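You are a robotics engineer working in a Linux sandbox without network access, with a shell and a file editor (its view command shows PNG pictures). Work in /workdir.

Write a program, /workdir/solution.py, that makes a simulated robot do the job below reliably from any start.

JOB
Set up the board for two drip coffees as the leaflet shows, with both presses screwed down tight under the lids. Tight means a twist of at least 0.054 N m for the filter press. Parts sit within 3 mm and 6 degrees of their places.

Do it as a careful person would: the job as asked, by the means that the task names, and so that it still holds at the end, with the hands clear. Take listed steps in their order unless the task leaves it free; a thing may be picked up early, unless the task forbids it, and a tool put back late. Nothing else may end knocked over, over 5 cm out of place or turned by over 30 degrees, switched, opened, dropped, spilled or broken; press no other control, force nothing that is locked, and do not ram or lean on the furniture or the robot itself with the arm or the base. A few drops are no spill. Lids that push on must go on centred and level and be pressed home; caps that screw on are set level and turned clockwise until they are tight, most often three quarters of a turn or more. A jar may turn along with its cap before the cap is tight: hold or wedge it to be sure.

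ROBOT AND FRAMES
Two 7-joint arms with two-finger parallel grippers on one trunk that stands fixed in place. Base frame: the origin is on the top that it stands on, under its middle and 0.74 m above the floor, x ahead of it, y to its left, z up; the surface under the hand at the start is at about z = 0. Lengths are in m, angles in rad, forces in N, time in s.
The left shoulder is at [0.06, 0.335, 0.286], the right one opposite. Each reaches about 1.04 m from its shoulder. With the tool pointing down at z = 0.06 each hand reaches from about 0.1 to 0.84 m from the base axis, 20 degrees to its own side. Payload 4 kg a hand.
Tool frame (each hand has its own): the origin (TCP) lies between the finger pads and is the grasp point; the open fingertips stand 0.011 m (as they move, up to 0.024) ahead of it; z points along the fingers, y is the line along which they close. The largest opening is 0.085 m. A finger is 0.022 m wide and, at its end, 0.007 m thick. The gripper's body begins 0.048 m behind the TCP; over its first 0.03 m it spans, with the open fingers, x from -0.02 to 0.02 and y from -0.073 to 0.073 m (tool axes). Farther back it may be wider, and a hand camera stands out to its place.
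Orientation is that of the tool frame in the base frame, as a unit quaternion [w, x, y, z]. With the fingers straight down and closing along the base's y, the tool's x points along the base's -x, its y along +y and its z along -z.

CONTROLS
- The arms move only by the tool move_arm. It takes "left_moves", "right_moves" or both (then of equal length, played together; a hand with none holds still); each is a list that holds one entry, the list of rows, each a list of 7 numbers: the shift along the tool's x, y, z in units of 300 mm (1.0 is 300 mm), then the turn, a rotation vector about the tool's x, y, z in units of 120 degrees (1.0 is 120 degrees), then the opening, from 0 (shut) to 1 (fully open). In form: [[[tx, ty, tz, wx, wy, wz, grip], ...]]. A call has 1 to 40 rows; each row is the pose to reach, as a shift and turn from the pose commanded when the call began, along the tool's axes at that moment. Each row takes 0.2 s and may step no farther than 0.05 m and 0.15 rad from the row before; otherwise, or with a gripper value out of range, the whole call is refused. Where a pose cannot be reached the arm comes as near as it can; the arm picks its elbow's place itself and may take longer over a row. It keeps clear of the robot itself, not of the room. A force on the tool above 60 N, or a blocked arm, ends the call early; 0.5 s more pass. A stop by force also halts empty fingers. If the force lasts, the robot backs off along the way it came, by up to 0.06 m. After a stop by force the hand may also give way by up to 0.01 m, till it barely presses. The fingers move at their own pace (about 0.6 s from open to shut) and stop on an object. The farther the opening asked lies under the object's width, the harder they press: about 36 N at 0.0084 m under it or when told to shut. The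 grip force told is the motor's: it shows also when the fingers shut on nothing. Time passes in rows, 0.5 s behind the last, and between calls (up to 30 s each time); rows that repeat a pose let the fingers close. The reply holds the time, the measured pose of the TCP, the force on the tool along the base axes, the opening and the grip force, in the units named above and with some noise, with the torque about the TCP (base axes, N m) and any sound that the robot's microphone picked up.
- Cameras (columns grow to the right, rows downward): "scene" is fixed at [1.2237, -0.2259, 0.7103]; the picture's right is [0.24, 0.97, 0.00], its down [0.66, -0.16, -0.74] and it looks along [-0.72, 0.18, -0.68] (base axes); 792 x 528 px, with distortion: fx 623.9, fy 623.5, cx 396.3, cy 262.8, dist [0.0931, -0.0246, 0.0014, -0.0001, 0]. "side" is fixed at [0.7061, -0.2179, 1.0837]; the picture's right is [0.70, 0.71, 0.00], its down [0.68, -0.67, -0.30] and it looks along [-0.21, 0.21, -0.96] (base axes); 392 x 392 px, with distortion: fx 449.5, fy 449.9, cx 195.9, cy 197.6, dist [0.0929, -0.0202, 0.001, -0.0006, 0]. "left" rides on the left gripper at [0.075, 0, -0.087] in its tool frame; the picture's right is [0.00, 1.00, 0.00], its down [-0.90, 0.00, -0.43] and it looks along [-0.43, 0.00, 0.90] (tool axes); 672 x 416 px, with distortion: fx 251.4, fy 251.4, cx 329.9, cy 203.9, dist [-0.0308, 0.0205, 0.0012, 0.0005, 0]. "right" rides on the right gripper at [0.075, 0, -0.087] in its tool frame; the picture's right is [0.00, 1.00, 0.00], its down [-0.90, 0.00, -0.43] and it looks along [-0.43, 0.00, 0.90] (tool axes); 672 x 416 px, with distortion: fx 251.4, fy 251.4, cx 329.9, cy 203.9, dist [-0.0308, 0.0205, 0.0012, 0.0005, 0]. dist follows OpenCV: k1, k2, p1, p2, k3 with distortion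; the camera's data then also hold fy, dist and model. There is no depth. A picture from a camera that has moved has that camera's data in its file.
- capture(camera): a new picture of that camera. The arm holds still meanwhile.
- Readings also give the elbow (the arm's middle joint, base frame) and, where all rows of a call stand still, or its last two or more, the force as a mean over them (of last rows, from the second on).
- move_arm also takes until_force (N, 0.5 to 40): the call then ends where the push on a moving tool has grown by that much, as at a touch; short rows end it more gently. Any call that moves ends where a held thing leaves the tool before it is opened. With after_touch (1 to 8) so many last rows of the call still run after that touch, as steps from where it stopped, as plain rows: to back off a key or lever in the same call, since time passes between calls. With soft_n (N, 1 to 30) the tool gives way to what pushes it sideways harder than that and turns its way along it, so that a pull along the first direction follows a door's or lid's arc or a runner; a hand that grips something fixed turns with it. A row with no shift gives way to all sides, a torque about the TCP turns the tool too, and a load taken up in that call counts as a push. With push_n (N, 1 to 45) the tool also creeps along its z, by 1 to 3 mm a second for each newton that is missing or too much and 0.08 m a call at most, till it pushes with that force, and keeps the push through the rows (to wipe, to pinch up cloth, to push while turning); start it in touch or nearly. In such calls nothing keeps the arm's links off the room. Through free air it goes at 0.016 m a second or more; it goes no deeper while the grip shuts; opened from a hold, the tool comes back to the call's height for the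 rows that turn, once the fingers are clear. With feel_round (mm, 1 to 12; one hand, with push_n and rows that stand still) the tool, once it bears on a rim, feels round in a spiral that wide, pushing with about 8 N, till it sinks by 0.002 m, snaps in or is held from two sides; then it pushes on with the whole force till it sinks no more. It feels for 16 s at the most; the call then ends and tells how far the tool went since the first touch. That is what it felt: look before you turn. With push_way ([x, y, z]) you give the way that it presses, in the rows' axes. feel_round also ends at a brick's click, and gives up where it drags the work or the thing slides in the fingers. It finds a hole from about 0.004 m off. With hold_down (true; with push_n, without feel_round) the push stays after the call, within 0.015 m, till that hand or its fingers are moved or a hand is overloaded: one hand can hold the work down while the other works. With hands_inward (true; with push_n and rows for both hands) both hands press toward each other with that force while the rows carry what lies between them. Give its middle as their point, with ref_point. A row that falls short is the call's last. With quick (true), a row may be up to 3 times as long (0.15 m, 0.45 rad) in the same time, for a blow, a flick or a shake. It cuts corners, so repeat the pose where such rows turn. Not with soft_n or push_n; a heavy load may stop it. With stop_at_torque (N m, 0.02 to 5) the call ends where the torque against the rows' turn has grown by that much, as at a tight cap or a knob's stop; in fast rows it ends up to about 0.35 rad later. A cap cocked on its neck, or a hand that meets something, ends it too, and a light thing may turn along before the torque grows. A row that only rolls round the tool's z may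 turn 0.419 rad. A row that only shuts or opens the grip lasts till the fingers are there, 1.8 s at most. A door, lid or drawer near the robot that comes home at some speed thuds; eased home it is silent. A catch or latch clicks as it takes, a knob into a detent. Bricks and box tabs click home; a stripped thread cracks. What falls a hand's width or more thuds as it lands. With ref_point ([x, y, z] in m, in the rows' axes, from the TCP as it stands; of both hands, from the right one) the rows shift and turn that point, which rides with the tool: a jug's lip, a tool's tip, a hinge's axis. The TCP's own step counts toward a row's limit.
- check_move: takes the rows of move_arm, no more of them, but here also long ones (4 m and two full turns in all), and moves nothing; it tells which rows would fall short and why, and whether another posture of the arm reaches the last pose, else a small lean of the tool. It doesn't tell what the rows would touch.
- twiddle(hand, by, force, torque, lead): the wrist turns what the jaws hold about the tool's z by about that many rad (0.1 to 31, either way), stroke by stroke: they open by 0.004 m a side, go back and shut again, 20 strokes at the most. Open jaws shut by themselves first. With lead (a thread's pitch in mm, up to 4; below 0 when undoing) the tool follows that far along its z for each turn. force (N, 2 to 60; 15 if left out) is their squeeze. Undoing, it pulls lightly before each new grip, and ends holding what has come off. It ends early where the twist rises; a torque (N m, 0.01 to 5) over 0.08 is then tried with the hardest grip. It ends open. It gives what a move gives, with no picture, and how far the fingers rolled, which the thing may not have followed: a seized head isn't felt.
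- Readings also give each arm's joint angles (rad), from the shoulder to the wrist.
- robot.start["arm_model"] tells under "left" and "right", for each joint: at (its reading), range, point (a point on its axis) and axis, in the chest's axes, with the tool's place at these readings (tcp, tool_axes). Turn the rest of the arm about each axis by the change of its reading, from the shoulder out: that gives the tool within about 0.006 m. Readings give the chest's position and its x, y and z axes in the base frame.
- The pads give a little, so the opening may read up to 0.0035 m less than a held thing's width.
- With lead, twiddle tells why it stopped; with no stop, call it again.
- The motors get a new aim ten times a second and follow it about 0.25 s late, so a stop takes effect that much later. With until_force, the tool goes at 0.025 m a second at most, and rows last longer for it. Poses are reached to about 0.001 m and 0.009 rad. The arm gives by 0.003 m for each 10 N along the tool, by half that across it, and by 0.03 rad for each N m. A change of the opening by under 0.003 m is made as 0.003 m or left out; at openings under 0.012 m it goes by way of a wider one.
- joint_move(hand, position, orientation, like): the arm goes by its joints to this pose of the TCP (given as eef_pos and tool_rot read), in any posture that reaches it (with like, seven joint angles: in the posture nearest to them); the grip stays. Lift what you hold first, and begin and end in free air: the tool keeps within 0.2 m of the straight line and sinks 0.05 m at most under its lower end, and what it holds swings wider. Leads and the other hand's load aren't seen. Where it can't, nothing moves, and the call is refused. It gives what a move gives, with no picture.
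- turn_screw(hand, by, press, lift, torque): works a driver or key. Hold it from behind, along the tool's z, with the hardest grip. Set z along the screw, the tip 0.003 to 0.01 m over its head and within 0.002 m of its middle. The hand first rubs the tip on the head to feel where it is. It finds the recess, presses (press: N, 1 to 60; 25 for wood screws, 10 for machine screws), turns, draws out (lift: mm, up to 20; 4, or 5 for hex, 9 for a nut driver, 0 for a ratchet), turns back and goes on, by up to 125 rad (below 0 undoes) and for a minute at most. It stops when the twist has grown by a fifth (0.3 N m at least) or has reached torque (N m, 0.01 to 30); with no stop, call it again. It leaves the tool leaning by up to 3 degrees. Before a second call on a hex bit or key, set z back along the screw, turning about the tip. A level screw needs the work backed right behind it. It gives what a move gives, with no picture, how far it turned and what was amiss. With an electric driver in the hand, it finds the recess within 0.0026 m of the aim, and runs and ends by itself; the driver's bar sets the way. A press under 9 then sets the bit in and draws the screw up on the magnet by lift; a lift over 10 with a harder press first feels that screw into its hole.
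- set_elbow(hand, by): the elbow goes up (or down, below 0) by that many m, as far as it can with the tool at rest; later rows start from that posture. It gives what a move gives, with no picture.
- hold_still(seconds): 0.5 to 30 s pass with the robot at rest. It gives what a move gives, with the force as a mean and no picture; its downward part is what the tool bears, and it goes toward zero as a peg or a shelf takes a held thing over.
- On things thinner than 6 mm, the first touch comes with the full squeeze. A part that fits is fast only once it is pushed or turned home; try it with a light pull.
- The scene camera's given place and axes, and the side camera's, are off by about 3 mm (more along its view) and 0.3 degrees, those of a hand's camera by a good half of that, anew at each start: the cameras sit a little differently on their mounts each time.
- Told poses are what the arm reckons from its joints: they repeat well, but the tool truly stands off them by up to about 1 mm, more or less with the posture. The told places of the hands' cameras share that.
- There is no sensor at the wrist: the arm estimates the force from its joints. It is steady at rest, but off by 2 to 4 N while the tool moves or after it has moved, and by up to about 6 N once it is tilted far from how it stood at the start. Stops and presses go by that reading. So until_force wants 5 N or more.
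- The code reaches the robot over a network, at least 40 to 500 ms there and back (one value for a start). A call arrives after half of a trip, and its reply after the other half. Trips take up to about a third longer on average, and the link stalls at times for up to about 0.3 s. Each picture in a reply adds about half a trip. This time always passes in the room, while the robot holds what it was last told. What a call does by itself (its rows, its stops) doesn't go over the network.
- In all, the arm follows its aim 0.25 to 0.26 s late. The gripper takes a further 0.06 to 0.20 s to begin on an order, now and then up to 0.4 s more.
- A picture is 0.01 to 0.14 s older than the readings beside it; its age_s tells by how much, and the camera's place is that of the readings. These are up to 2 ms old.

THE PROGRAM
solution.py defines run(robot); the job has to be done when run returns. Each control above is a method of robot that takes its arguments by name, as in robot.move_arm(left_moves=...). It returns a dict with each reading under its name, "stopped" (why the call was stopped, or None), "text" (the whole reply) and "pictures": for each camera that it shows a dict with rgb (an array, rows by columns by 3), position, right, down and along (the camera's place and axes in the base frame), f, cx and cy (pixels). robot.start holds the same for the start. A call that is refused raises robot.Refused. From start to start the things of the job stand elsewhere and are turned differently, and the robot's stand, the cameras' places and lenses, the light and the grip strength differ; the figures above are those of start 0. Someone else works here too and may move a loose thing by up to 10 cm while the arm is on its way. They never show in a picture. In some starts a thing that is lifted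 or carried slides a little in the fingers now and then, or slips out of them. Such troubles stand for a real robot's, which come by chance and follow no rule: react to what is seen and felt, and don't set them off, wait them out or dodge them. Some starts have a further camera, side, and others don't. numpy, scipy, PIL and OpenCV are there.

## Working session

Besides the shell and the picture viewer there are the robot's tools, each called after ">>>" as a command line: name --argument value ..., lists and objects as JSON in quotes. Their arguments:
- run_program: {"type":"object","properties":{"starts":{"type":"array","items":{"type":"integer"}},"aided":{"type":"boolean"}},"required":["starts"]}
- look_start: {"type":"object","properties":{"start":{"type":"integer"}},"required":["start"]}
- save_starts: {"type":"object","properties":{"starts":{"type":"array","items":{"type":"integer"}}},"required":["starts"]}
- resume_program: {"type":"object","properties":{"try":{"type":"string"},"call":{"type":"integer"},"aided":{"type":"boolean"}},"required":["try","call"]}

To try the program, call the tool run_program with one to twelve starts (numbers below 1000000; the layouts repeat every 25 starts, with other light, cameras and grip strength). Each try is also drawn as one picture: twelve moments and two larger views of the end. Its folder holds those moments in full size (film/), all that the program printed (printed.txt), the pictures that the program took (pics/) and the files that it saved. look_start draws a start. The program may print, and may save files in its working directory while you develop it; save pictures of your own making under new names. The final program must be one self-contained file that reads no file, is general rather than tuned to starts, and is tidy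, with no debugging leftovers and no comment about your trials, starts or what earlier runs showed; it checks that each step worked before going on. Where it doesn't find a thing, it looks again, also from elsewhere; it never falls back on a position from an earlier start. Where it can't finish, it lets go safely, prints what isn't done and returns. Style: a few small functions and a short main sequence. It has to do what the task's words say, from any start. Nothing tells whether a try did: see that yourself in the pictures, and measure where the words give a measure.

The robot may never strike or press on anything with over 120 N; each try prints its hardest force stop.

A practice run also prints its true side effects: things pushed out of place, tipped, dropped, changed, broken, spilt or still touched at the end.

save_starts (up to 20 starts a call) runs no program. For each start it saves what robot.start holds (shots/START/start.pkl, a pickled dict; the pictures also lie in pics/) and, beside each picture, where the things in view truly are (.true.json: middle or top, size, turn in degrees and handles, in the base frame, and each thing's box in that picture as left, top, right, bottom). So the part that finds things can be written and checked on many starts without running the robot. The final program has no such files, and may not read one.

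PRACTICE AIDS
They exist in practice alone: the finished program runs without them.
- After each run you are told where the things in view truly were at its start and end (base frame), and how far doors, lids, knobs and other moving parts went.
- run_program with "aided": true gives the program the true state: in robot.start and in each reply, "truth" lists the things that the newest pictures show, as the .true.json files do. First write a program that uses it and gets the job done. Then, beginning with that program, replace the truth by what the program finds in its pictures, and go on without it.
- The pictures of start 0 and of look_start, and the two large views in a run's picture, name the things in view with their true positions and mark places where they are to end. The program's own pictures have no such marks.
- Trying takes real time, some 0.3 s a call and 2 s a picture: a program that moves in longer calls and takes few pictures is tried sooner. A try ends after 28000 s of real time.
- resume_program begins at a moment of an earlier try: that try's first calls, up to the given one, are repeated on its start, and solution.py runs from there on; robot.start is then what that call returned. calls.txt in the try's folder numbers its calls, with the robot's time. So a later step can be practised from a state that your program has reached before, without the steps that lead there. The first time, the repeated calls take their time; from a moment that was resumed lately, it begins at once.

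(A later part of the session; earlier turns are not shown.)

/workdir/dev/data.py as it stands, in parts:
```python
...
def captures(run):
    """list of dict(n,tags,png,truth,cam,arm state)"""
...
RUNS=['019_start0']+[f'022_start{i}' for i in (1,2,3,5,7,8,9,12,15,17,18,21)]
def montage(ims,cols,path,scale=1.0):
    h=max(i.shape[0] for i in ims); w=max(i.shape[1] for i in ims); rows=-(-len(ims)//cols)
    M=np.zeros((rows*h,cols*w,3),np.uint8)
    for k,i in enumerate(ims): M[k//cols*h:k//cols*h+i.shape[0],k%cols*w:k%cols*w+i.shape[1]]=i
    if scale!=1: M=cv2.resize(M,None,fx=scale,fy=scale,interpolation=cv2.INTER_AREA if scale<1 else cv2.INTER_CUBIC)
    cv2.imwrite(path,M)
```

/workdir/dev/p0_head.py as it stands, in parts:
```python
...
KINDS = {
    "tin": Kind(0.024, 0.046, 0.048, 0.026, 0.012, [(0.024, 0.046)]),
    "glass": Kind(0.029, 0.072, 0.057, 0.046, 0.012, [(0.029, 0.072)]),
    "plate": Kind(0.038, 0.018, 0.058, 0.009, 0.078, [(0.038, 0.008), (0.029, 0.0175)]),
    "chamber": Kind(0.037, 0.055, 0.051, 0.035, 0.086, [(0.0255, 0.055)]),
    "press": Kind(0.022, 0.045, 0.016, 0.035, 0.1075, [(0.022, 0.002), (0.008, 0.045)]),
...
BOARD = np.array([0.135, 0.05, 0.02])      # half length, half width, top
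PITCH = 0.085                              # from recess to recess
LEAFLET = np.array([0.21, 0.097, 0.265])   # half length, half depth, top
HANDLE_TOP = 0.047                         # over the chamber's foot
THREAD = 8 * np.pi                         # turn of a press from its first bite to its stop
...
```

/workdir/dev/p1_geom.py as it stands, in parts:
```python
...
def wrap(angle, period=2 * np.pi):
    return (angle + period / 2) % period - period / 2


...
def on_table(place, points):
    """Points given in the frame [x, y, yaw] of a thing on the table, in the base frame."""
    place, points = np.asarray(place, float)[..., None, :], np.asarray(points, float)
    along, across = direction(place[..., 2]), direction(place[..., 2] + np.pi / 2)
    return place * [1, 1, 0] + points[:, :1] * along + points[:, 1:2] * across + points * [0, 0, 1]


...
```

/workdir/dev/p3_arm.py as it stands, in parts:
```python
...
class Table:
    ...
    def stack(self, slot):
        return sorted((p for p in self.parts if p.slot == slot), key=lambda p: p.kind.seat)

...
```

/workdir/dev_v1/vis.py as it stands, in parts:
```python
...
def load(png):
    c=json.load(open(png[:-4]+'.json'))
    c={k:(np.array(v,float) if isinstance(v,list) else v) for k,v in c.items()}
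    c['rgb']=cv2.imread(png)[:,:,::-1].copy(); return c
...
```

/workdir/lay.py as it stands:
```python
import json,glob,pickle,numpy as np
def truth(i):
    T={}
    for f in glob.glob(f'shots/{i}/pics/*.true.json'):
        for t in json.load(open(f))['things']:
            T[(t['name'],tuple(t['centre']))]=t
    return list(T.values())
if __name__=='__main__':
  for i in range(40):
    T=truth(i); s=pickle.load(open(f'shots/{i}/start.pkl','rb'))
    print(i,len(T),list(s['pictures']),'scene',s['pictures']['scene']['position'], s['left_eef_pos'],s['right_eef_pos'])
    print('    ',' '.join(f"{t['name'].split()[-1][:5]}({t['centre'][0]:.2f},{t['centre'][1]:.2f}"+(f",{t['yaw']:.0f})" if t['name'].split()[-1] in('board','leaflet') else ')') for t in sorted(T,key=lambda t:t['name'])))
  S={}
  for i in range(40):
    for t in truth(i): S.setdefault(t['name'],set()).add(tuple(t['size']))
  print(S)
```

View /workdir/v/a.png

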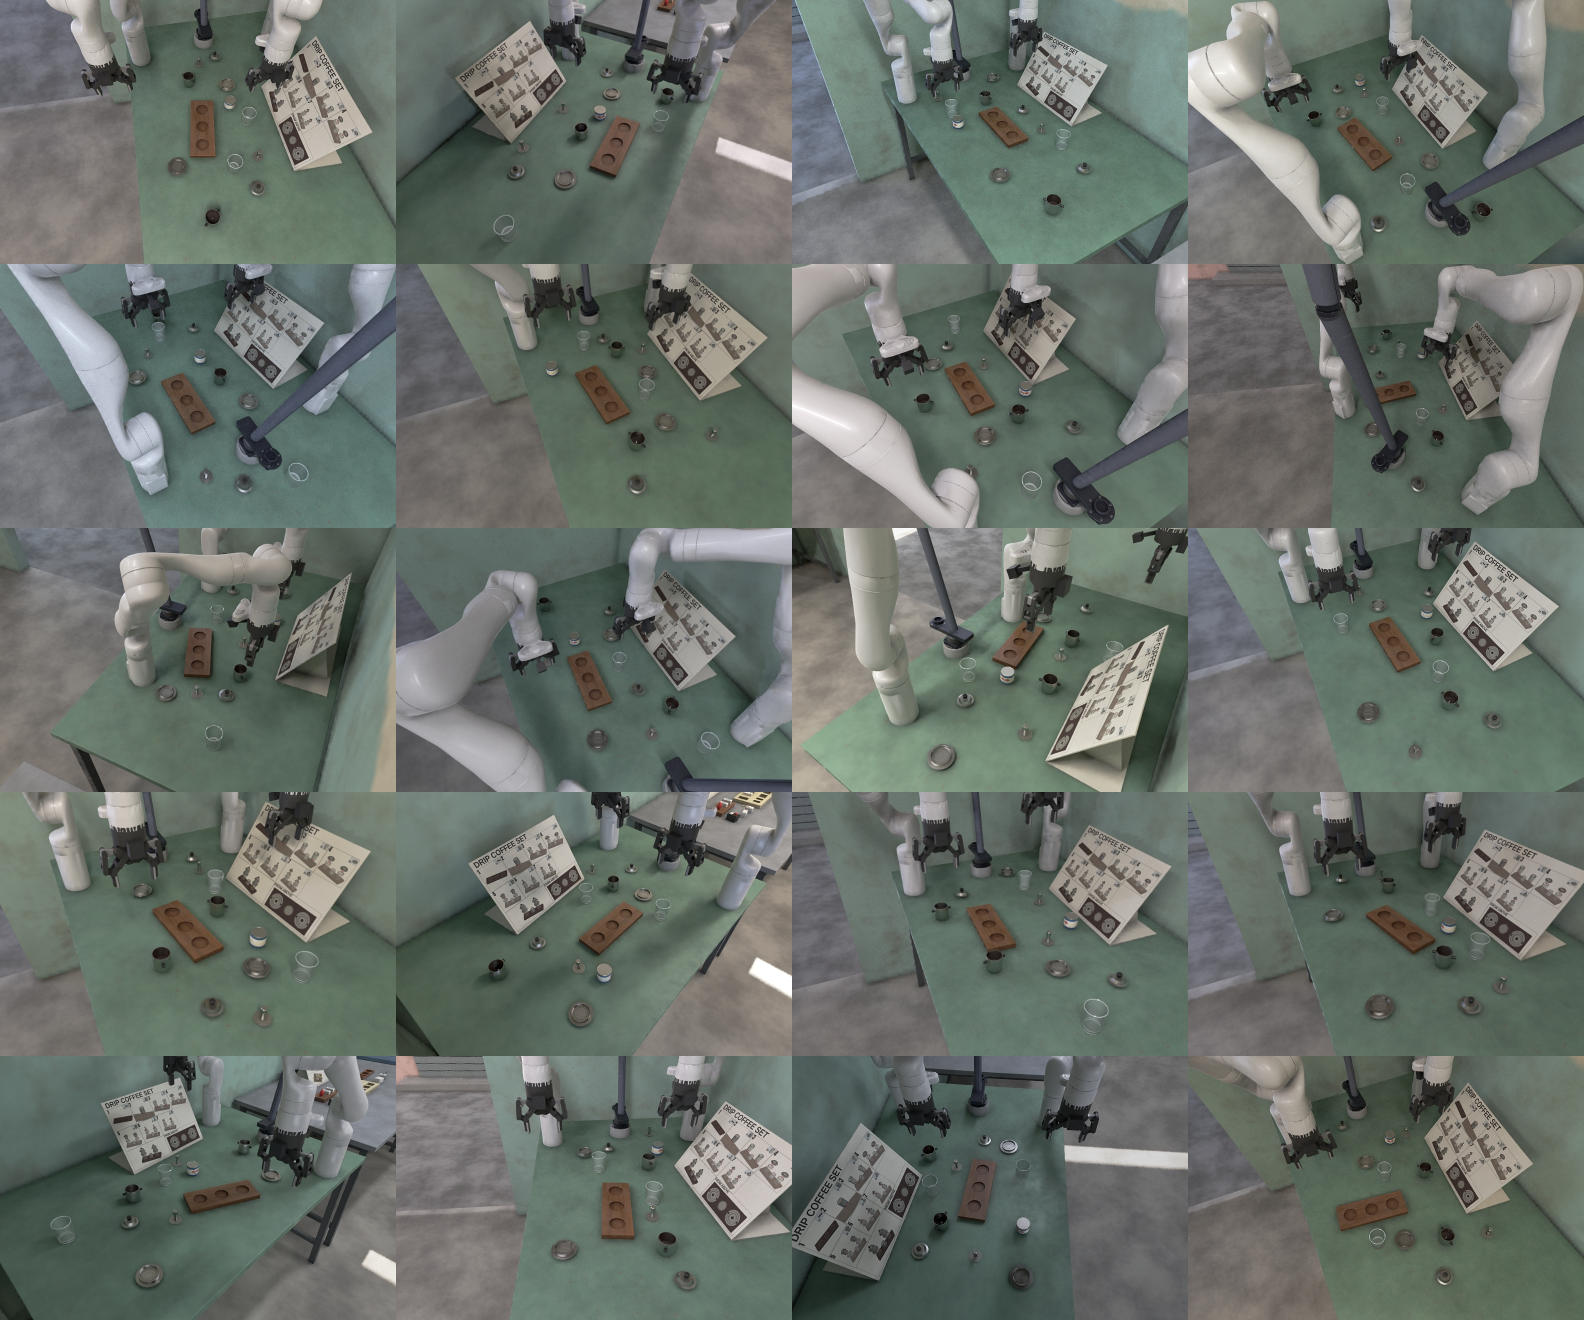

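```bash
cd /workdir && cat > dev/p2_vision.py <<'EOF'
# ---------------------------------------------------------------- seeing

class View:
    """A picture as log brightness and redness, with its camera moved by a known error."""

    def __init__(self, picture, mount=np.zeros(6)):
        self.picture = picture
        axes = np.array([picture["right"], picture["down"], picture["along"]]).T
        self.position = picture["position"] + axes @ mount[:3]
        self.axes = axes @ Rotation.from_rotvec(mount[3:]).as_matrix()

    @cached_property
    def image(self):
        red, green, blue = cv2.split(np.log(np.float32(self.picture["rgb"]) + 12))
        return cv2.merge([(red + green + blue) / 3, red - green])

    def pixels(self, points):
        x, y, z = np.moveaxis((points - self.position) @ self.axes, -1, 0)
        x, y = x / np.maximum(z, 1e-3), y / np.maximum(z, 1e-3)
        camera, r = self.picture, np.minimum(x * x + y * y, 2.6)
        k1, k2, p1, p2, k3 = camera.get("dist", np.zeros(5))
        scale = 1 + r * (k1 + r * (k2 + r * k3)) + 2 * np.clip(p1 * y + p2 * x, -0.1, 0.1)
        return np.stack([camera["cx"] + camera["f"] * (x * scale + p2 * r),
                         camera["cy"] + camera.get("fy", camera["f"]) * (y * scale + p1 * r)], -1)

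    def plan(self, points):
        """The picture at a grid of points; NaN where it doesn't show them."""
        return cv2.remap(self.image, np.float32(self.pixels(points)), None, cv2.INTER_LINEAR,
                         borderValue=(np.nan, np.nan))


def grid(centre, reach, step):
    """A level square of points; x grows with the column and y with the row."""
    marks = step * np.arange(-round(reach / step), round(reach / step) + 1)
    return np.stack(np.broadcast_arrays(marks, marks[:, None], 0), -1) + centre
EOF
cat > dev/vt.py <<'EOF'
import sys,pickle,time,numpy as np,cv2
sys.path.insert(0,'/workdir/dev'); sys.path.insert(0,'/workdir')
from functools import cached_property
np.set_printoptions(precision=3,suppress=True,linewidth=200)
for f in('p0_head','p1_geom','p2_vision'): exec(compile(open(f'/workdir/dev/{f}.py').read(),f,'exec'),globals())
from data import captures,RUNS,montage
from vis import load
from lay import truth
def place(T,n):
    t=[t for t in T if t['name'].endswith(n)][0]; return np.array([*t['centre'][:2],np.radians(t['yaw'])])
def startpics(i): return pickle.load(open(f'/workdir/shots/{i}/start.pkl','rb'))['pictures']
EOF
python3 - <<'EOF'
exec(open('/workdir/dev/vt.py').read())
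import os; os.chdir('/workdir')
ims=[]
for i in (1,3,9,15,17,13):
    L=place(truth(i),'leaflet'); P=startpics(i)
    u,v=np.meshgrid(np.arange(-0.26,0.26,0.002),np.arange(0.21,-0.21,-0.002))
    s=np.radians(55)
    pts=on_table(L,np.stack([u,v*np.cos(s)-0.003,0.133+v*np.sin(s)],-1).reshape(-1,3)).reshape(*u.shape,3)
    for k in('scene','side','left','right'):
        V=View(P[k]); px=np.float32(V.pixels(pts)); ims.append(cv2.remap(P[k]['rgb'][:,:,::-1].copy(),px,None,cv2.INTER_LINEAR))
montage(ims,4,'v/a.png')
print(P['scene'].keys())
EOF
```

```text
dict_keys(['position', 'right', 'down', 'along', 'f', 'cx', 'cy', 'fy', 'dist', 'model', 'age_s', 'rgb'])
```

View /workdir/v/a.png

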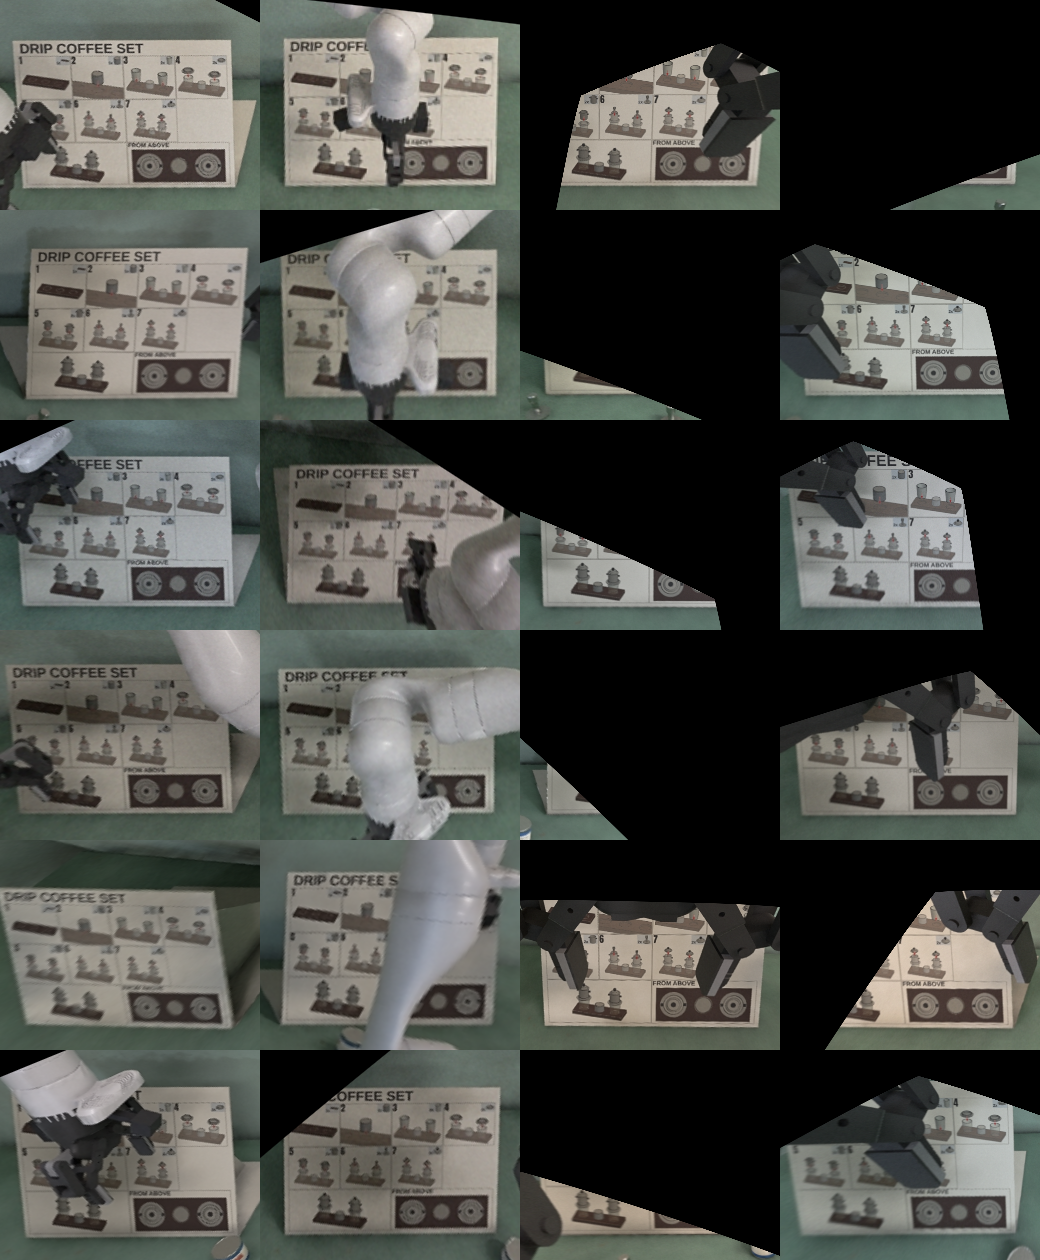

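```bash
cd /workdir && ls dev && python3 - <<'EOF'
exec(open('/workdir/dev/vt.py').read())
import os; os.chdir('/workdir')
from scipy.optimize import minimize
D=[(place(truth(i),'leaflet'),View(startpics(i)['scene'])) for i in (3,5,23,27,29,31,33,17,21,11,1,35)]
u,v=np.meshgrid(np.arange(-0.24,0.24,0.002),np.arange(0.19,-0.19,-0.002))
def rect(p):
    s=np.radians(p[0]); out=[]
    for L,V in D:
        pts=on_table(L,np.stack([u,v*np.cos(s)+p[1]/1000,0.133+v*np.sin(s)],-1).reshape(-1,3)).reshape(*u.shape,3)
        a=np.nan_to_num(V.plan(pts)[...,0],nan=4.5); out.append(np.clip(cv2.GaussianBlur(a,(0,0),1.5)-cv2.GaussianBlur(a,(0,0),8),-.3,.3))
    return np.array(out)
r=minimize(lambda p:-(rect(p).mean(0)**2).mean()*1e3,[60,-10],method='Nelder-Mead',options=dict(initial_simplex=[[60,-10],[65,-10],[60,-20]],xatol=.1))
print(r.x,r.fun)
s=np.radians(r.x[0]); ims=[]
for L,V in D:
    pts=on_table(L,np.stack([u,v*np.cos(s)+r.x[1]/1000,0.133+v*np.sin(s)],-1).reshape(-1,3)).reshape(*u.shape,3)
    ims.append(cv2.remap(V.picture['rgb'][:,:,::-1].copy(),np.float32(V.pixels(pts)),None,cv2.INTER_LINEAR))
m=cv2.resize(np.median(ims,0).astype(np.uint8),None,fx=4,fy=4,interpolation=cv2.INTER_CUBIC)
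for x in range(-200,201,50): cv2.putText(m,str(x),((x+240)*2-10,12),0,0.4,(0,0,255)); cv2.line(m,((x+240)*2,15),((x+240)*2,760),(0,255,255))
for y in range(-150,151,50): cv2.putText(m,str(y),(0,(190-y)*2),0,0.4,(0,0,255)); cv2.line(m,(30,(190-y)*2),(960,(190-y)*2),(0,255,255))
cv2.imwrite('v/a.png',m)
EOF
```

```text
base.py
data.py
dbg.py
ev.py
feas.py
k0.py
lg.py
mock.py
p0_head.py
p1_geom.py
p2_truth.py
p2_vision.py
p3_arm.py
p4_skills.py
p9_dev.py
scr.py
vis.py
vt.py
x1.py
x_head.py
[ 60.057 -26.47 ] -12.692045211791992
```

View /workdir/v/a.png

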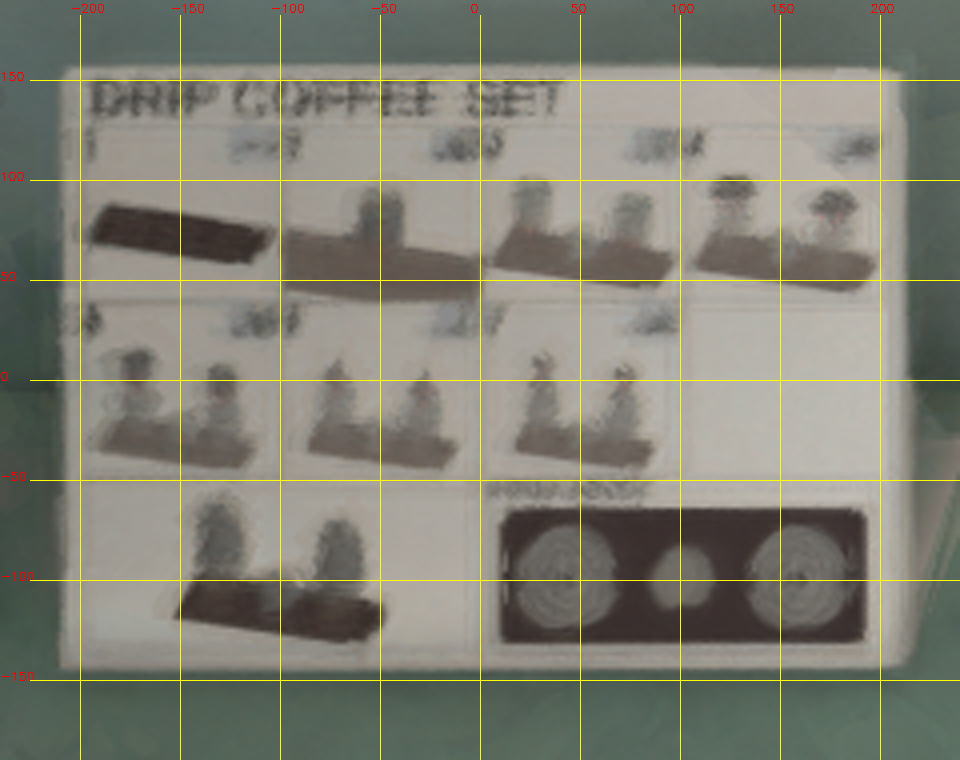

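```bash
cd /workdir && cat >> dev/p2_vision.py <<'EOF'


def frame(left, right, low, high, gap):
    """Pairs of points along a rectangle's sides: those within it, then those around it."""
    pairs = []
    for inset in (gap, -gap):
        pairs.append([(x, y) for x in np.linspace(left, right, 7)[1:-1] for y in (low + inset, high - inset)]
                     + [(x, y) for y in np.linspace(low, high, 5)[1:-1] for x in (left + inset, right - inset)])
    return np.array(pairs)


def board_outline(gap):
    x, y, z = BOARD
    return np.insert(frame(-x, x, -y, y, gap), 2, z, axis=2)


def leaflet_outline(gap):
    """The pale sheet against the room, and against the dark plan view printed on it."""
    sheet = np.hstack([frame(-LEAFLET[0], LEAFLET[0], 0, 0.3, min(gap, 0.012)),
                       frame(0.01, 0.193, 0.013, 0.079, min(gap, 0.007))[::-1]])
    sheet[1, :16] = frame(-LEAFLET[0], LEAFLET[0], 0, 0.3, gap)[1]
    return sheet @ [(1, 0, 0), (0, np.cos(SLOPE), np.sin(SLOPE))] + [0, -LEAFLET[1], 0.003]


def search(views, outline, channels):
    """The place [x, y, yaw] where an outline stands out most, and by how much."""
    places = np.mgrid[0:1:0.025, -0.6:0.6:0.025, -np.pi:np.pi:np.pi / 12].reshape(3, -1).T
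    steps = np.mgrid[-1:2, -1:2, -5:6:5].reshape(3, -1).T
    for gap in 0.03 * 0.7 ** np.arange(7):
        points = np.float32(on_table(places, outline(gap).reshape(-1, 3)))
        score = 0
        for view in views:
            seen = np.vstack([view.plan(part) for part in np.array_split(points, 4)]) @ channels
            score += np.nan_to_num(np.clip(np.subtract(*np.hsplit(seen, 2)), -1, 1)).mean(1)
        best = places[np.argsort(-score)[:60]]
        places = np.unique((best[:, None] + steps * gap / 3).reshape(-1, 3), axis=0)
    return best[0], score.max()
EOF
sed -i 's/^HANDLE_TOP = /SLOPE = np.radians(60)                     # of the leaflet'"'"'s sheet\nHANDLE_TOP = /' dev/p0_head.py
cat > dev/t_out.py <<'EOF'
exec(open('/workdir/dev/vt.py').read())
import os; os.chdir('/workdir')
keys=sys.argv[1].split(',')
for i in range(int(sys.argv[2]),int(sys.argv[3])):
    T=truth(i); P=startpics(i); V=[View(P[k]) for k in keys]; t=time.time()
    L,s=search(V,leaflet_outline,np.float32([2.5,2.5])); B,sb=search(V,board_outline,np.float32([0,1.6]))
    e=L-place(T,'leaflet'); f=B-place(T,'board')
    print(i,'leaf',(e[:2]*1000).round(),round(np.degrees(wrap(e[2])),1),round(s,2),' board',(f[:2]*1000).round(),round(np.degrees(wrap(f[2],np.pi)),1),round(sb,2),round(time.time()-t,1))
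EOF
(OMP_NUM_THREADS=1 python3 dev/t_out.py scene,left,right 0 20 > v/o1.txt &  OMP_NUM_THREADS=1 python3 dev/t_out.py scene,left,right 20 40 > v/o2.txt; wait); cat v/o1.txt v/o2.txt
```

```text
0 leaf [-0. -1.] -0.5 1.74  board [-2.  0.] -0.0 1.09 1.3
1 leaf [ 1. -0.] -0.0 1.69  board [-2. -2.] -0.8 0.97 1.2
2 leaf [-59.  -8.] 0.6 0.88  board [-2. -4.] -0.1 1.14 1.3
3 leaf [ 1. -0.] 0.3 1.19  board [-2. -0.] -0.3 0.99 1.2
4 leaf [3. 3.] -0.9 1.64  board [-1. -1.] -0.1 0.91 1.1
5 leaf [-3.  3.] -0.7 1.02  board [-2. -1.] 0.2 0.99 1.2
6 leaf [-4.  2.] 0.3 1.98  board [-0. -3.] -0.9 0.92 1.2
7 leaf [-2.  4.] 0.5 1.02  board [ 1. -1.] 1.2 0.68 1.1
8 leaf [ 6. -2.] 1.2 0.88  board [-1. -0.] 0.3 1.21 1.1
9 leaf [4. 0.] 0.3 1.79  board [1. 2.] -1.0 0.94 1.1
10 leaf [-5. -1.] 0.1 1.26  board [-1. -8.] 0.5 0.83 1.3
11 leaf [-1.  1.] -0.2 2.02  board [-2. -0.] -0.4 0.89 1.2
12 leaf [ 0. -0.] -0.6 1.03  board [0. 5.] 0.4 1.01 1.3
13 leaf [-2. -1.] 0.6 1.67  board [-0. -1.] 0.0 0.88 1.2
14 leaf [2. 4.] -0.6 1.34  board [-0.  3.] -0.5 0.63 1.2
15 leaf [ 6. -1.] -0.2 1.18  board [2. 0.] 0.1 0.53 1.1
16 leaf [-4. -0.] -0.5 1.87  board [-3. -2.] -0.7 0.85 1.3
17 leaf [  3. -57.] -0.8 1.46  board [  8. -13.] -0.7 0.41 1.3
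18 leaf [-0. -1.] 0.6 2.07  board [-1. -3.] 0.1 0.39 1.2
19 leaf [  4. -12.] -0.4 0.89  board [ 1. -3.] 0.1 1.19 1.2
20 leaf [ 3. -2.] -0.9 1.45  board [-1. -1.] 0.0 1.06 1.3
21 leaf [-1.  1.] -0.1 1.84  board [-1. -5.] 0.4 0.48 1.3
22 leaf [-5. -2.] 0.3 1.89  board [-2.  0.] -0.1 0.98 1.1
23 leaf [-2.  3.] -0.5 1.77  board [-2. -1.] 0.2 0.97 1.1
24 leaf [-3.  1.] -0.3 1.73  board [-2. -0.] 0.6 1.04 1.1
25 leaf [47.  4.] 0.6 1.24  board [ 3. -0.] 0.1 0.84 1.2
26 leaf [5. 4.] -0.3 1.67  board [-0.  3.] -0.1 1.08 1.2
27 leaf [-1. -2.] 0.5 1.81  board [-1. -0.] -0.1 1.09 1.1
28 leaf [ 2. -1.] 0.8 1.14  board [-3. -1.] 0.5 0.91 1.1
29 leaf [-2. -2.] -0.0 1.59  board [-2. -1.] -0.2 1.0 1.1
30 leaf [-1. -4.] -0.4 1.08  board [ -1. -14.] 0.2 0.66 1.3
31 leaf [-1. -1.] 0.1 1.75  board [ 1. -4.] 0.1 0.79 1.3
32 leaf [-0. -2.] 0.4 1.96  board [-0. -1.] 0.7 1.08 1.3
33 leaf [-20. -24.] -3.2 0.93  board [-4. -4.] -1.8 0.73 1.2
34 leaf [ 1. -1.] -0.4 2.07  board [3. 1.] -0.8 0.74 1.2
35 leaf [-4.  1.] 0.5 1.1  board [-2. -1.] 0.6 0.83 1.1
36 leaf [-7.  1.] -0.3 1.15  board [-2. -1.] -0.4 0.83 1.4
37 leaf [0. 1.] -0.6 1.38  board [-2.  7.] -0.8 0.86 1.3
38 leaf [3. 3.] 0.8 2.1  board [-0.  3.] 0.6 0.82 1.3
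39 leaf [-3.  1.] -0.3 1.87  board [-6.  1.] -0.4 1.08 1.4
```

```bash
cd /workdir && sed -i 's/np.argsort(-score)\[:60\]/np.argsort(-score)[:600]/' dev/p2_vision.py && (OMP_NUM_THREADS=1 python3 dev/t_out.py scene,left,right 0 20 > v/o1.txt &  OMP_NUM_THREADS=1 python3 dev/t_out.py scene,left,right 20 40 > v/o2.txt; wait); cat v/o1.txt v/o2.txt
```

```text
0 leaf [ 0. -1.] -0.4 1.78  board [-2.  1.] -0.0 1.1 3.0
1 leaf [ 0. -0.] -0.0 1.69  board [-1. -2.] -0.2 0.99 2.9
2 leaf [-2. -2.] 0.6 1.39  board [-1. -4.] -0.2 1.14 2.9
3 leaf [0. 0.] 0.3 1.16  board [-2. -0.] -0.3 0.99 3.1
4 leaf [3. 2.] -0.6 1.67  board [-2. -1.] -0.1 0.92 3.1
5 leaf [-2.  3.] -0.7 1.03  board [-2. -1.] 0.2 1.0 3.0
6 leaf [-4.  2.] 0.1 2.0  board [-0. -3.] -1.2 0.93 3.0
7 leaf [-2.  4.] 0.5 1.02  board [ 1. -2.] 1.5 0.69 3.0
8 leaf [ 5. -2.] 0.9 0.9  board [-1.  0.] 0.4 1.21 3.3
9 leaf [4. 0.] 0.3 1.79  board [1. 2.] -0.9 0.94 3.0
10 leaf [-5. -1.] 0.3 1.27  board [-2. -8.] 0.5 0.83 3.2
11 leaf [-2.  1.] -0.4 2.05  board [-2. -1.] -0.7 0.89 3.1
12 leaf [-1. -0.] -0.7 1.05  board [-0.  5.] 0.4 1.02 3.4
13 leaf [-2. -1.] 0.5 1.67  board [-2. -1.] 0.3 0.89 3.2
14 leaf [2. 4.] 0.3 1.45  board [-1.  2.] -0.7 0.65 3.2
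15 leaf [ 6. -2.] -0.7 1.19  board [ 2. -0.] -0.3 0.53 3.3
16 leaf [-4. -0.] -0.5 1.87  board [-3. -3.] -0.9 0.85 3.0
17 leaf [ 1. -0.] -0.7 2.2  board [  8. -13.] -0.7 0.41 3.2
18 leaf [-0. -1.] 0.4 2.08  board [-1. -3.] 0.1 0.39 3.0
19 leaf [  4. -12.] -0.4 0.89  board [ 1. -3.] 0.1 1.19 3.3
20 leaf [ 3. -2.] -0.9 1.46  board [-1. -1.] 0.1 1.06 3.2
21 leaf [-2.  3.] 0.5 1.86  board [-1. -5.] 0.1 0.49 3.0
22 leaf [-6. -1.] 0.3 1.89  board [-3.  0.] -0.1 0.98 2.9
23 leaf [-2.  3.] -0.8 1.8  board [-2. -1.] -0.3 0.98 2.9
24 leaf [-3.  2.] -0.7 1.73  board [-2. -0.] 0.6 1.04 3.1
25 leaf [-7. -2.] 0.6 1.82  board [ 2. -1.] -0.5 0.84 3.1
26 leaf [5. 4.] -0.3 1.67  board [-0.  3.] -0.0 1.08 3.0
27 leaf [-1. -2.] 0.5 1.81  board [ 0. -0.] -0.4 1.09 2.8
28 leaf [ 3. -2.] 0.7 1.15  board [-3. -1.] 0.4 0.91 3.1
29 leaf [-3. -1.] -0.2 1.59  board [-2. -1.] -0.3 1.0 3.2
30 leaf [-1. -4.] -0.4 1.09  board [ -1. -14.] 0.2 0.66 3.2
31 leaf [-1. -1.] 0.1 1.75  board [ 0. -4.] -0.0 0.79 3.4
32 leaf [ 0. -2.] 0.3 1.96  board [-0. -1.] 0.7 1.08 3.1
33 leaf [-20. -24.] -3.1 0.95  board [-5. -5.] -1.8 0.73 3.2
34 leaf [ 1. -0.] -0.6 2.07  board [2. 1.] -0.8 0.74 3.4
35 leaf [-4.  1.] 0.4 1.11  board [-2. -1.] 0.6 0.83 3.3
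36 leaf [-7.  1.] -0.2 1.18  board [-2. -0.] -0.5 0.83 3.1
37 leaf [0. 1.] -0.6 1.38  board [-2.  8.] -0.4 0.87 3.1
38 leaf [1. 3.] 0.7 2.11  board [-0.  3.] 0.5 0.82 3.1
39 leaf [-3.  1.] -0.3 1.88  board [-6.  1.] -0.4 1.08 2.9
```

```bash
cd /workdir && cat >> dev/vt.py <<'EOF'
def hand(c):
    st=c['state']; h=c['cam']; return np.array(st[h+'_eef_pos']),Rotation.from_quat(np.roll(st[h+'_tool_rot'],-1)).as_matrix()
def things(c): return [dict(name=t['name'].split()[-1],foot=np.array([*t['centre'][:2],t['foot_top_z'][0]]),yaw=np.radians(t['yaw']),tilt=t['tilt']) for t in c['truth'] if t['name'].split()[-1] in KINDS]
def target(c,ahead=0.0):
    p,R=hand(c); q=p+R[:,2]*ahead; T=things(c)
    return min(T,key=lambda t:np.hypot(*(t['foot']-q)[:2])-0.02*t['foot'][2]) if T else None
def crop(c,foot,w=56,scale=2.0):
    V=View(load(c['png'])); u,v=V.pixels(foot).round().astype(int); im=cv2.copyMakeBorder(cv2.imread(c['png']),200,200,200,200,0)
    u=int(np.clip(u,0,671)); v=int(np.clip(v,0,415))
    return cv2.resize(im[v+200-w:v+200+w,u+200-w:u+200+w],None,fx=scale,fy=scale,interpolation=cv2.INTER_CUBIC)
EOF
python3 - <<'EOF'
exec(open('/workdir/dev/vt.py').read())
ims={k:[] for k in KINDS}
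for r in RUNS[1:]:
    seen=set()
    for c in captures(r):
        if c['lines'][1]=='pick:514':
            t=target(c,0.1)
            if t['name'] not in seen: seen.add(t['name']); ims[t['name']].append(crop(c,t['foot']+[0,0,KINDS[t['name']].height/2],56,1.6))
for c in captures(RUNS[0]):
    t=target(c,0.1) if c['cam'] in('left','right') else None
    if t and t['name']=='lid' and c['tags'][1]=='pick' and 0.08<hand(c)[0][2]<0.2 and t['foot'][2]<0.01: ims['lid'].append(crop(c,t['foot']+[0,0,0.015],56,1.6))
print({k:len(v) for k,v in ims.items()})
montage(sum([(v+[v[0]*0]*9)[:9] for v in ims.values() if v],[]),9,'/workdir/v/a.png')
EOF
```

```text
{'tin': 12, 'glass': 12, 'plate': 12, 'chamber': 10, 'press': 9, 'lid': 3}
```

View /workdir/v/a.png

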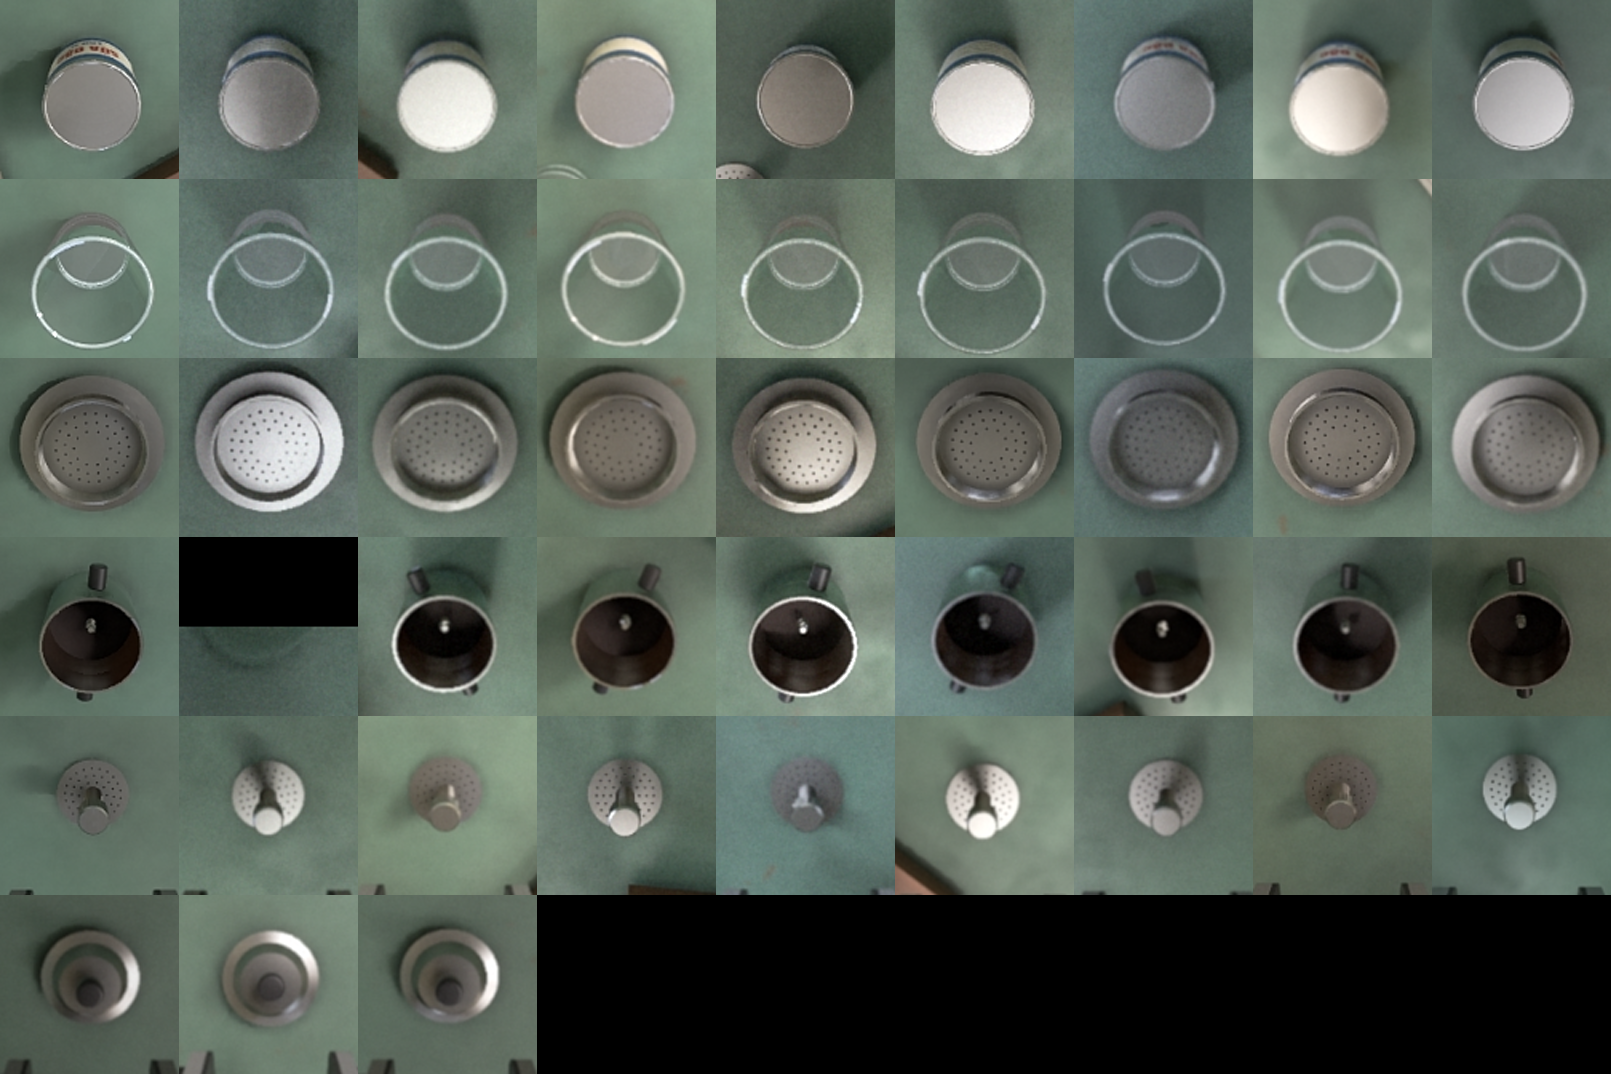

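```bash
cd /workdir && cat >> dev/p2_vision.py <<'EOF'


def ring_map(view, rings, centre, reach, step):
    """For a thing at each point of a grid: how well edges run along its rings, up to 1."""
    maps = []
    for radius, height in rings:
        margin, point = round(radius / step) + 4, centre + [0, 0, height]
        pixel = max(step, np.linalg.norm(point - view.position) / view.picture["f"])
        plan = view.plan(grid(point, (round(reach / step) + margin) * step, step)) * np.float32([1, RED])
        plan = cv2.GaussianBlur(plan, (0, 0), BLUR * pixel / step)
        down, right = (np.nan_to_num(np.gradient(plan, axis=axis)) * (pixel / step) for axis in (0, 1))
        edges = ((right + 1j * down) ** 2).sum(-1) / ((right ** 2 + down ** 2).sum(-1) + FAINT ** 2) ** POW
        spokes = grid(0, margin * step, step) @ [1, 1j, 0]
        band = np.exp(-0.5 * ((abs(spokes) - radius) / (BAND * pixel)) ** 2)
        kernel = band * np.exp(2j * np.angle(spokes)) / band.sum()
        maps.append(cv2.matchTemplate(*(np.float32(np.dstack([a.real, a.imag])) for a in (edges, kernel)), cv2.TM_CCORR))
    return np.mean(maps, 0)
RED,BLUR,FAINT,BAND,POW=2,0.6,0.03,0.6,1


def peak(scores, points):
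    best = np.unravel_index(scores.argmax(), scores.shape)
    return points[best], scores[best]


def locate(view, rings, guess, reach):
    """The best place for the rings within reach of the guess, and its score."""
    for reach, step in ((reach, 0.001), (0.0016, 0.0002)):
        guess, score = peak(ring_map(view, rings, guess, reach, step), grid(guess, reach, step))
    return guess, score


def fit_mount(pictures, board):
    """The hand camera's error and the board's place that explain the recesses in the pictures."""
    recesses = np.array([(slot * PITCH, 0, BOARD[2]) for slot in (-1, 0, 1)])
    marks = []
    for picture in pictures:
        view = View(picture)
        for recess, guess in zip(recesses, on_table(board, recesses)):
            seen, score = locate(view, [(0.0253, 0)], guess, 0.014)
            if DEBUG: print('   ',(1000*(seen-guess)).round(1),round(score,2),view.pixels(seen).round())
            if score > 0.45:
                marks.append((picture, recess, view.pixels(seen)))

    def misses(values):
        pixels = [View(picture, values[:6]).pixels(on_table(values[6:], [recess])[0]) - seen
                  for picture, recess, seen in marks]
        return np.r_[np.ravel(pixels) / 0.5, values[:6] / ([0.002] * 3 + [0.003] * 3)]

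    fit = least_squares(misses, np.r_[np.zeros(6), board], loss="soft_l1", x_scale=0.001)
    if DEBUG: print((fit.fun[:-6]*0.5).round(1))
    return fit.x[:6], fit.x[6:], len(marks), np.sqrt(np.mean(fit.fun[:-6]**2))*0.5
DEBUG=0
EOF
cat > dev/t_cal.py <<'EOF'
exec(open('/workdir/dev/vt.py').read())
M={}
for r in RUNS[1:]:
    C=[c for c in captures(r) if c['tags'][1]=='calibrate']; B=place(C[0]['truth'],'board')
    DEBUG=r=='022_start3'
    m,b,n,rms=fit_mount([load(c['png']) for c in C],B+[0.002,-0.002,0.005]); M[r]=(C[0]['cam'],m,b)
    print(r,C[0]['cam'],(m[:3]*1000).round(1),np.degrees(m[3:]).round(2),((b-B)[:2]*1000).round(1),np.degrees(b[2]-B[2]).round(2),n,round(rms,2))
pickle.dump(M,open('/workdir/v/mounts.pkl','wb'))
EOF
python3 dev/t_cal.py
```

```text
022_start1 right [-0.9 -0.6 -0.2] [-0.14 -0.02  0.03] [-0.   0.7] 0.14 17 0.29
022_start2 left [ 1.  -0.2  2.5] [-0.12  0.01  0.12] [-0.6 -0.9] -0.02 17 0.42
    [-4.6  3.6  0. ] 0.93 [390. 104.]
    [-4.4  4.2  0. ] 0.88 [328. 161.]
    [-3.2  4.6  0. ] 0.85 [277. 208.]
    [-5.2  3.   0. ] 0.31 [529. -21.]
    [-4.2  3.6  0. ] 0.85 [412. 104.]
    [-3.   4.2  0. ] 0.91 [329. 192.]
    [-2.2  2.8  0. ] 0.9 [329. 193.]
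    [-1.2  3.6  0. ] 0.78 [375. 269.]
    [0.4 4.6 0. ] 0.7 [409. 325.]
    [-3.2  3.6  0. ] 0.55 [207.  17.]
    [-2.4  4.   0. ] 0.87 [274.  97.]
    [-1.4  4.   0. ] 0.85 [329. 161.]
    [-1.4  1.6  0. ] 0.9 [329. 161.]
    [-0.8  2.   0. ] 0.86 [407. 150.]
    [1.  2.2 0. ] 0.76 [486. 139.]
    [-2.8  1.4  0. ] 0.93 [226. 213.]
    [-2.   2.2  0. ] 0.84 [330. 193.]
    [-0.6  1.8  0. ] 0.85 [441. 170.]
[-0.   0.1  0.5 -0.   0.   0.3 -0.5 -0.1 -0.3  0.2 -0.4 -0.2 -0.  -0.5  0.6 -0.4 -0.  -0.5  0.3 -0.1  0.1  0.4  0.   0.2 -0.2  0.2  0.5  0.3  0.   0.2 -0.1 -0.4  0.2  0.5]
022_start3 left [ 0.2  0.7 -2.1] [0.   0.27 0.11] [-1.   0.7] 0.03 17 0.3
022_start5 right [1.5 1.4 0.4] [-0.02 -0.02 -0.11] [-0.4  0.2] 0.03 17 0.28
022_start7 left [ 1.9 -0.5 -3. ] [ 0.13  0.07 -0.09] [ 0.2 -0.7] 0.26 16 0.23
022_start8 left [ 1.1 -2.4  6.5] [-0.08 -0.03 -0.1 ] [ 1.1 -0.1] 1.25 17 0.75
022_start9 right [-0.4  0.6  2.8] [0.04 0.02 0.02] [0.4 0.2] -0.51 17 0.41
022_start12 left [ 0.3 -0.8 -1.8] [ 0.1   0.16 -0.12] [-0.8  0.7] -0.24 17 0.4
022_start15 right [-1.1 -0.5  2.1] [ 0.13 -0.01 -0.06] [-0.3  0.7] 0.09 17 0.15
022_start17 left [1.1 2.3 0.4] [0.04 0.04 0.06] [0.1 0.2] -0.21 17 0.22
022_start18 right [ 0.3 -0.1  2.2] [-0.12  0.05  0.01] [ 0.4 -0.6] 0.09 16 0.21
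022_start21 right [0.8 0.4 3.6] [-0.26  0.27 -0.08] [0.7 1.4] -0.01 17 0.35
```

```bash
cd /workdir && sed -i "s/DEBUG=r=='022_start3'/DEBUG=r in sys.argv/" dev/t_cal.py && python3 dev/t_cal.py 022_start8 | sed -n 6,28p; python3 - <<'EOF'
exec(open('/workdir/dev/vt.py').read())
C=[c for c in captures('022_start8') if c['tags'][1]=='calibrate']
for c in C: print(hand(c)[0],place(c['truth'],'board'),load(c['png'])['age_s'],c['state']['left_joint angles'])
montage([cv2.imread(c['png']) for c in C],3,'/workdir/v/a.png',0.75)
EOF
```

```text
    [-0.2  2.6  0. ] 0.78 [409. 141.]
    [-2.   1.6  0. ] 0.89 [330. 161.]
    [-4.   1.6  0. ] 0.69 [255. 179.]
    [ 4.8 -2.8  0. ] 0.76 [576. 146.]
    [ 0.  -0.4  0. ] 0.84 [446. 172.]
    [-4.6 -0.2  0. ] 0.67 [329. 198.]
    [-1.2  5.   0. ] 0.63 [325. 194.]
    [-5.2  4.2  0. ] 0.72 [335. 282.]
    [-7.8  7.8  0. ] 0.56 [337. 346.]
    [-12.4  15.    0. ] -0.0 [313. -18.]
    [0.4 2.2 0. ] 0.84 [325.  72.]
    [-1.6  1.6  0. ] 0.74 [330. 161.]
    [0.2 3.8 0. ] 0.73 [328. 163.]
    [-1.6  4.   0. ] 0.86 [401. 185.]
    [-4.2  3.6  0. ] 0.66 [469. 205.]
    [4.6 4.6 0. ] 0.7 [212. 164.]
    [0.  4.2 0. ] 0.8 [329. 196.]
    [-3.4  3.2  0. ] 0.6 [432. 224.]
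[ 0.8  0.1 -0.2 -0.  -0.4  0.4 -2.  -1.   0.3  0.3  1.2 -0.5 -0.   0.5 -1.2  0.4  2.2 -0.3  0.  -0.3 -0.   0.4 -0.4  0.3  0.2 -0.1  0.3 -0.   0.4 -1.4 -0.5 -0.3 -0.1  1. ]
022_start8 left [ 1.1 -2.4  6.5] [-0.08 -0.03 -0.1 ] [ 1.1 -0.1] 1.25 17 0.75
022_start9 right [-0.4  0.6  2.8] [0.04 0.02 0.02] [0.4 0.2] -0.51 17 0.41
022_start12 left [ 0.3 -0.8 -1.8] [ 0.1   0.16 -0.12] [-0.8  0.7] -0.24 17 0.4
022_start15 right [-1.1 -0.5  2.1] [ 0.13 -0.01 -0.06] [-0.3  0.7] 0.09 17 0.15
[0.496 0.142 0.2  ] [0.496 0.142 2.688] 0.026 [0.424, 0.489, 0.035, 1.573, -0.023, 1.082, -1.272]
[0.419 0.18  0.109] [0.496 0.142 2.688] 0.029 [0.4, 0.468, 0.012, 1.983, -0.014, 0.693, -1.283]
[0.572 0.104 0.111] [0.496 0.142 2.688] 0.046 [0.401, 0.771, -0.017, 1.361, 0.012, 1.005, 0.094]
[0.42 0.18 0.2 ] [0.496 0.142 2.688] 0.046 [0.361, 0.316, -0.038, 1.85, 0.01, 0.977, 0.094]
[0.572 0.105 0.2  ] [0.496 0.142 2.688] 0.044 [0.389, 0.677, -0.042, 1.232, 0.026, 1.232, 1.285]
[0.496 0.142 0.11 ] [0.496 0.142 2.688] 0.035 [0.38, 0.613, -0.031, 1.693, 0.023, 0.836, 1.283]
```

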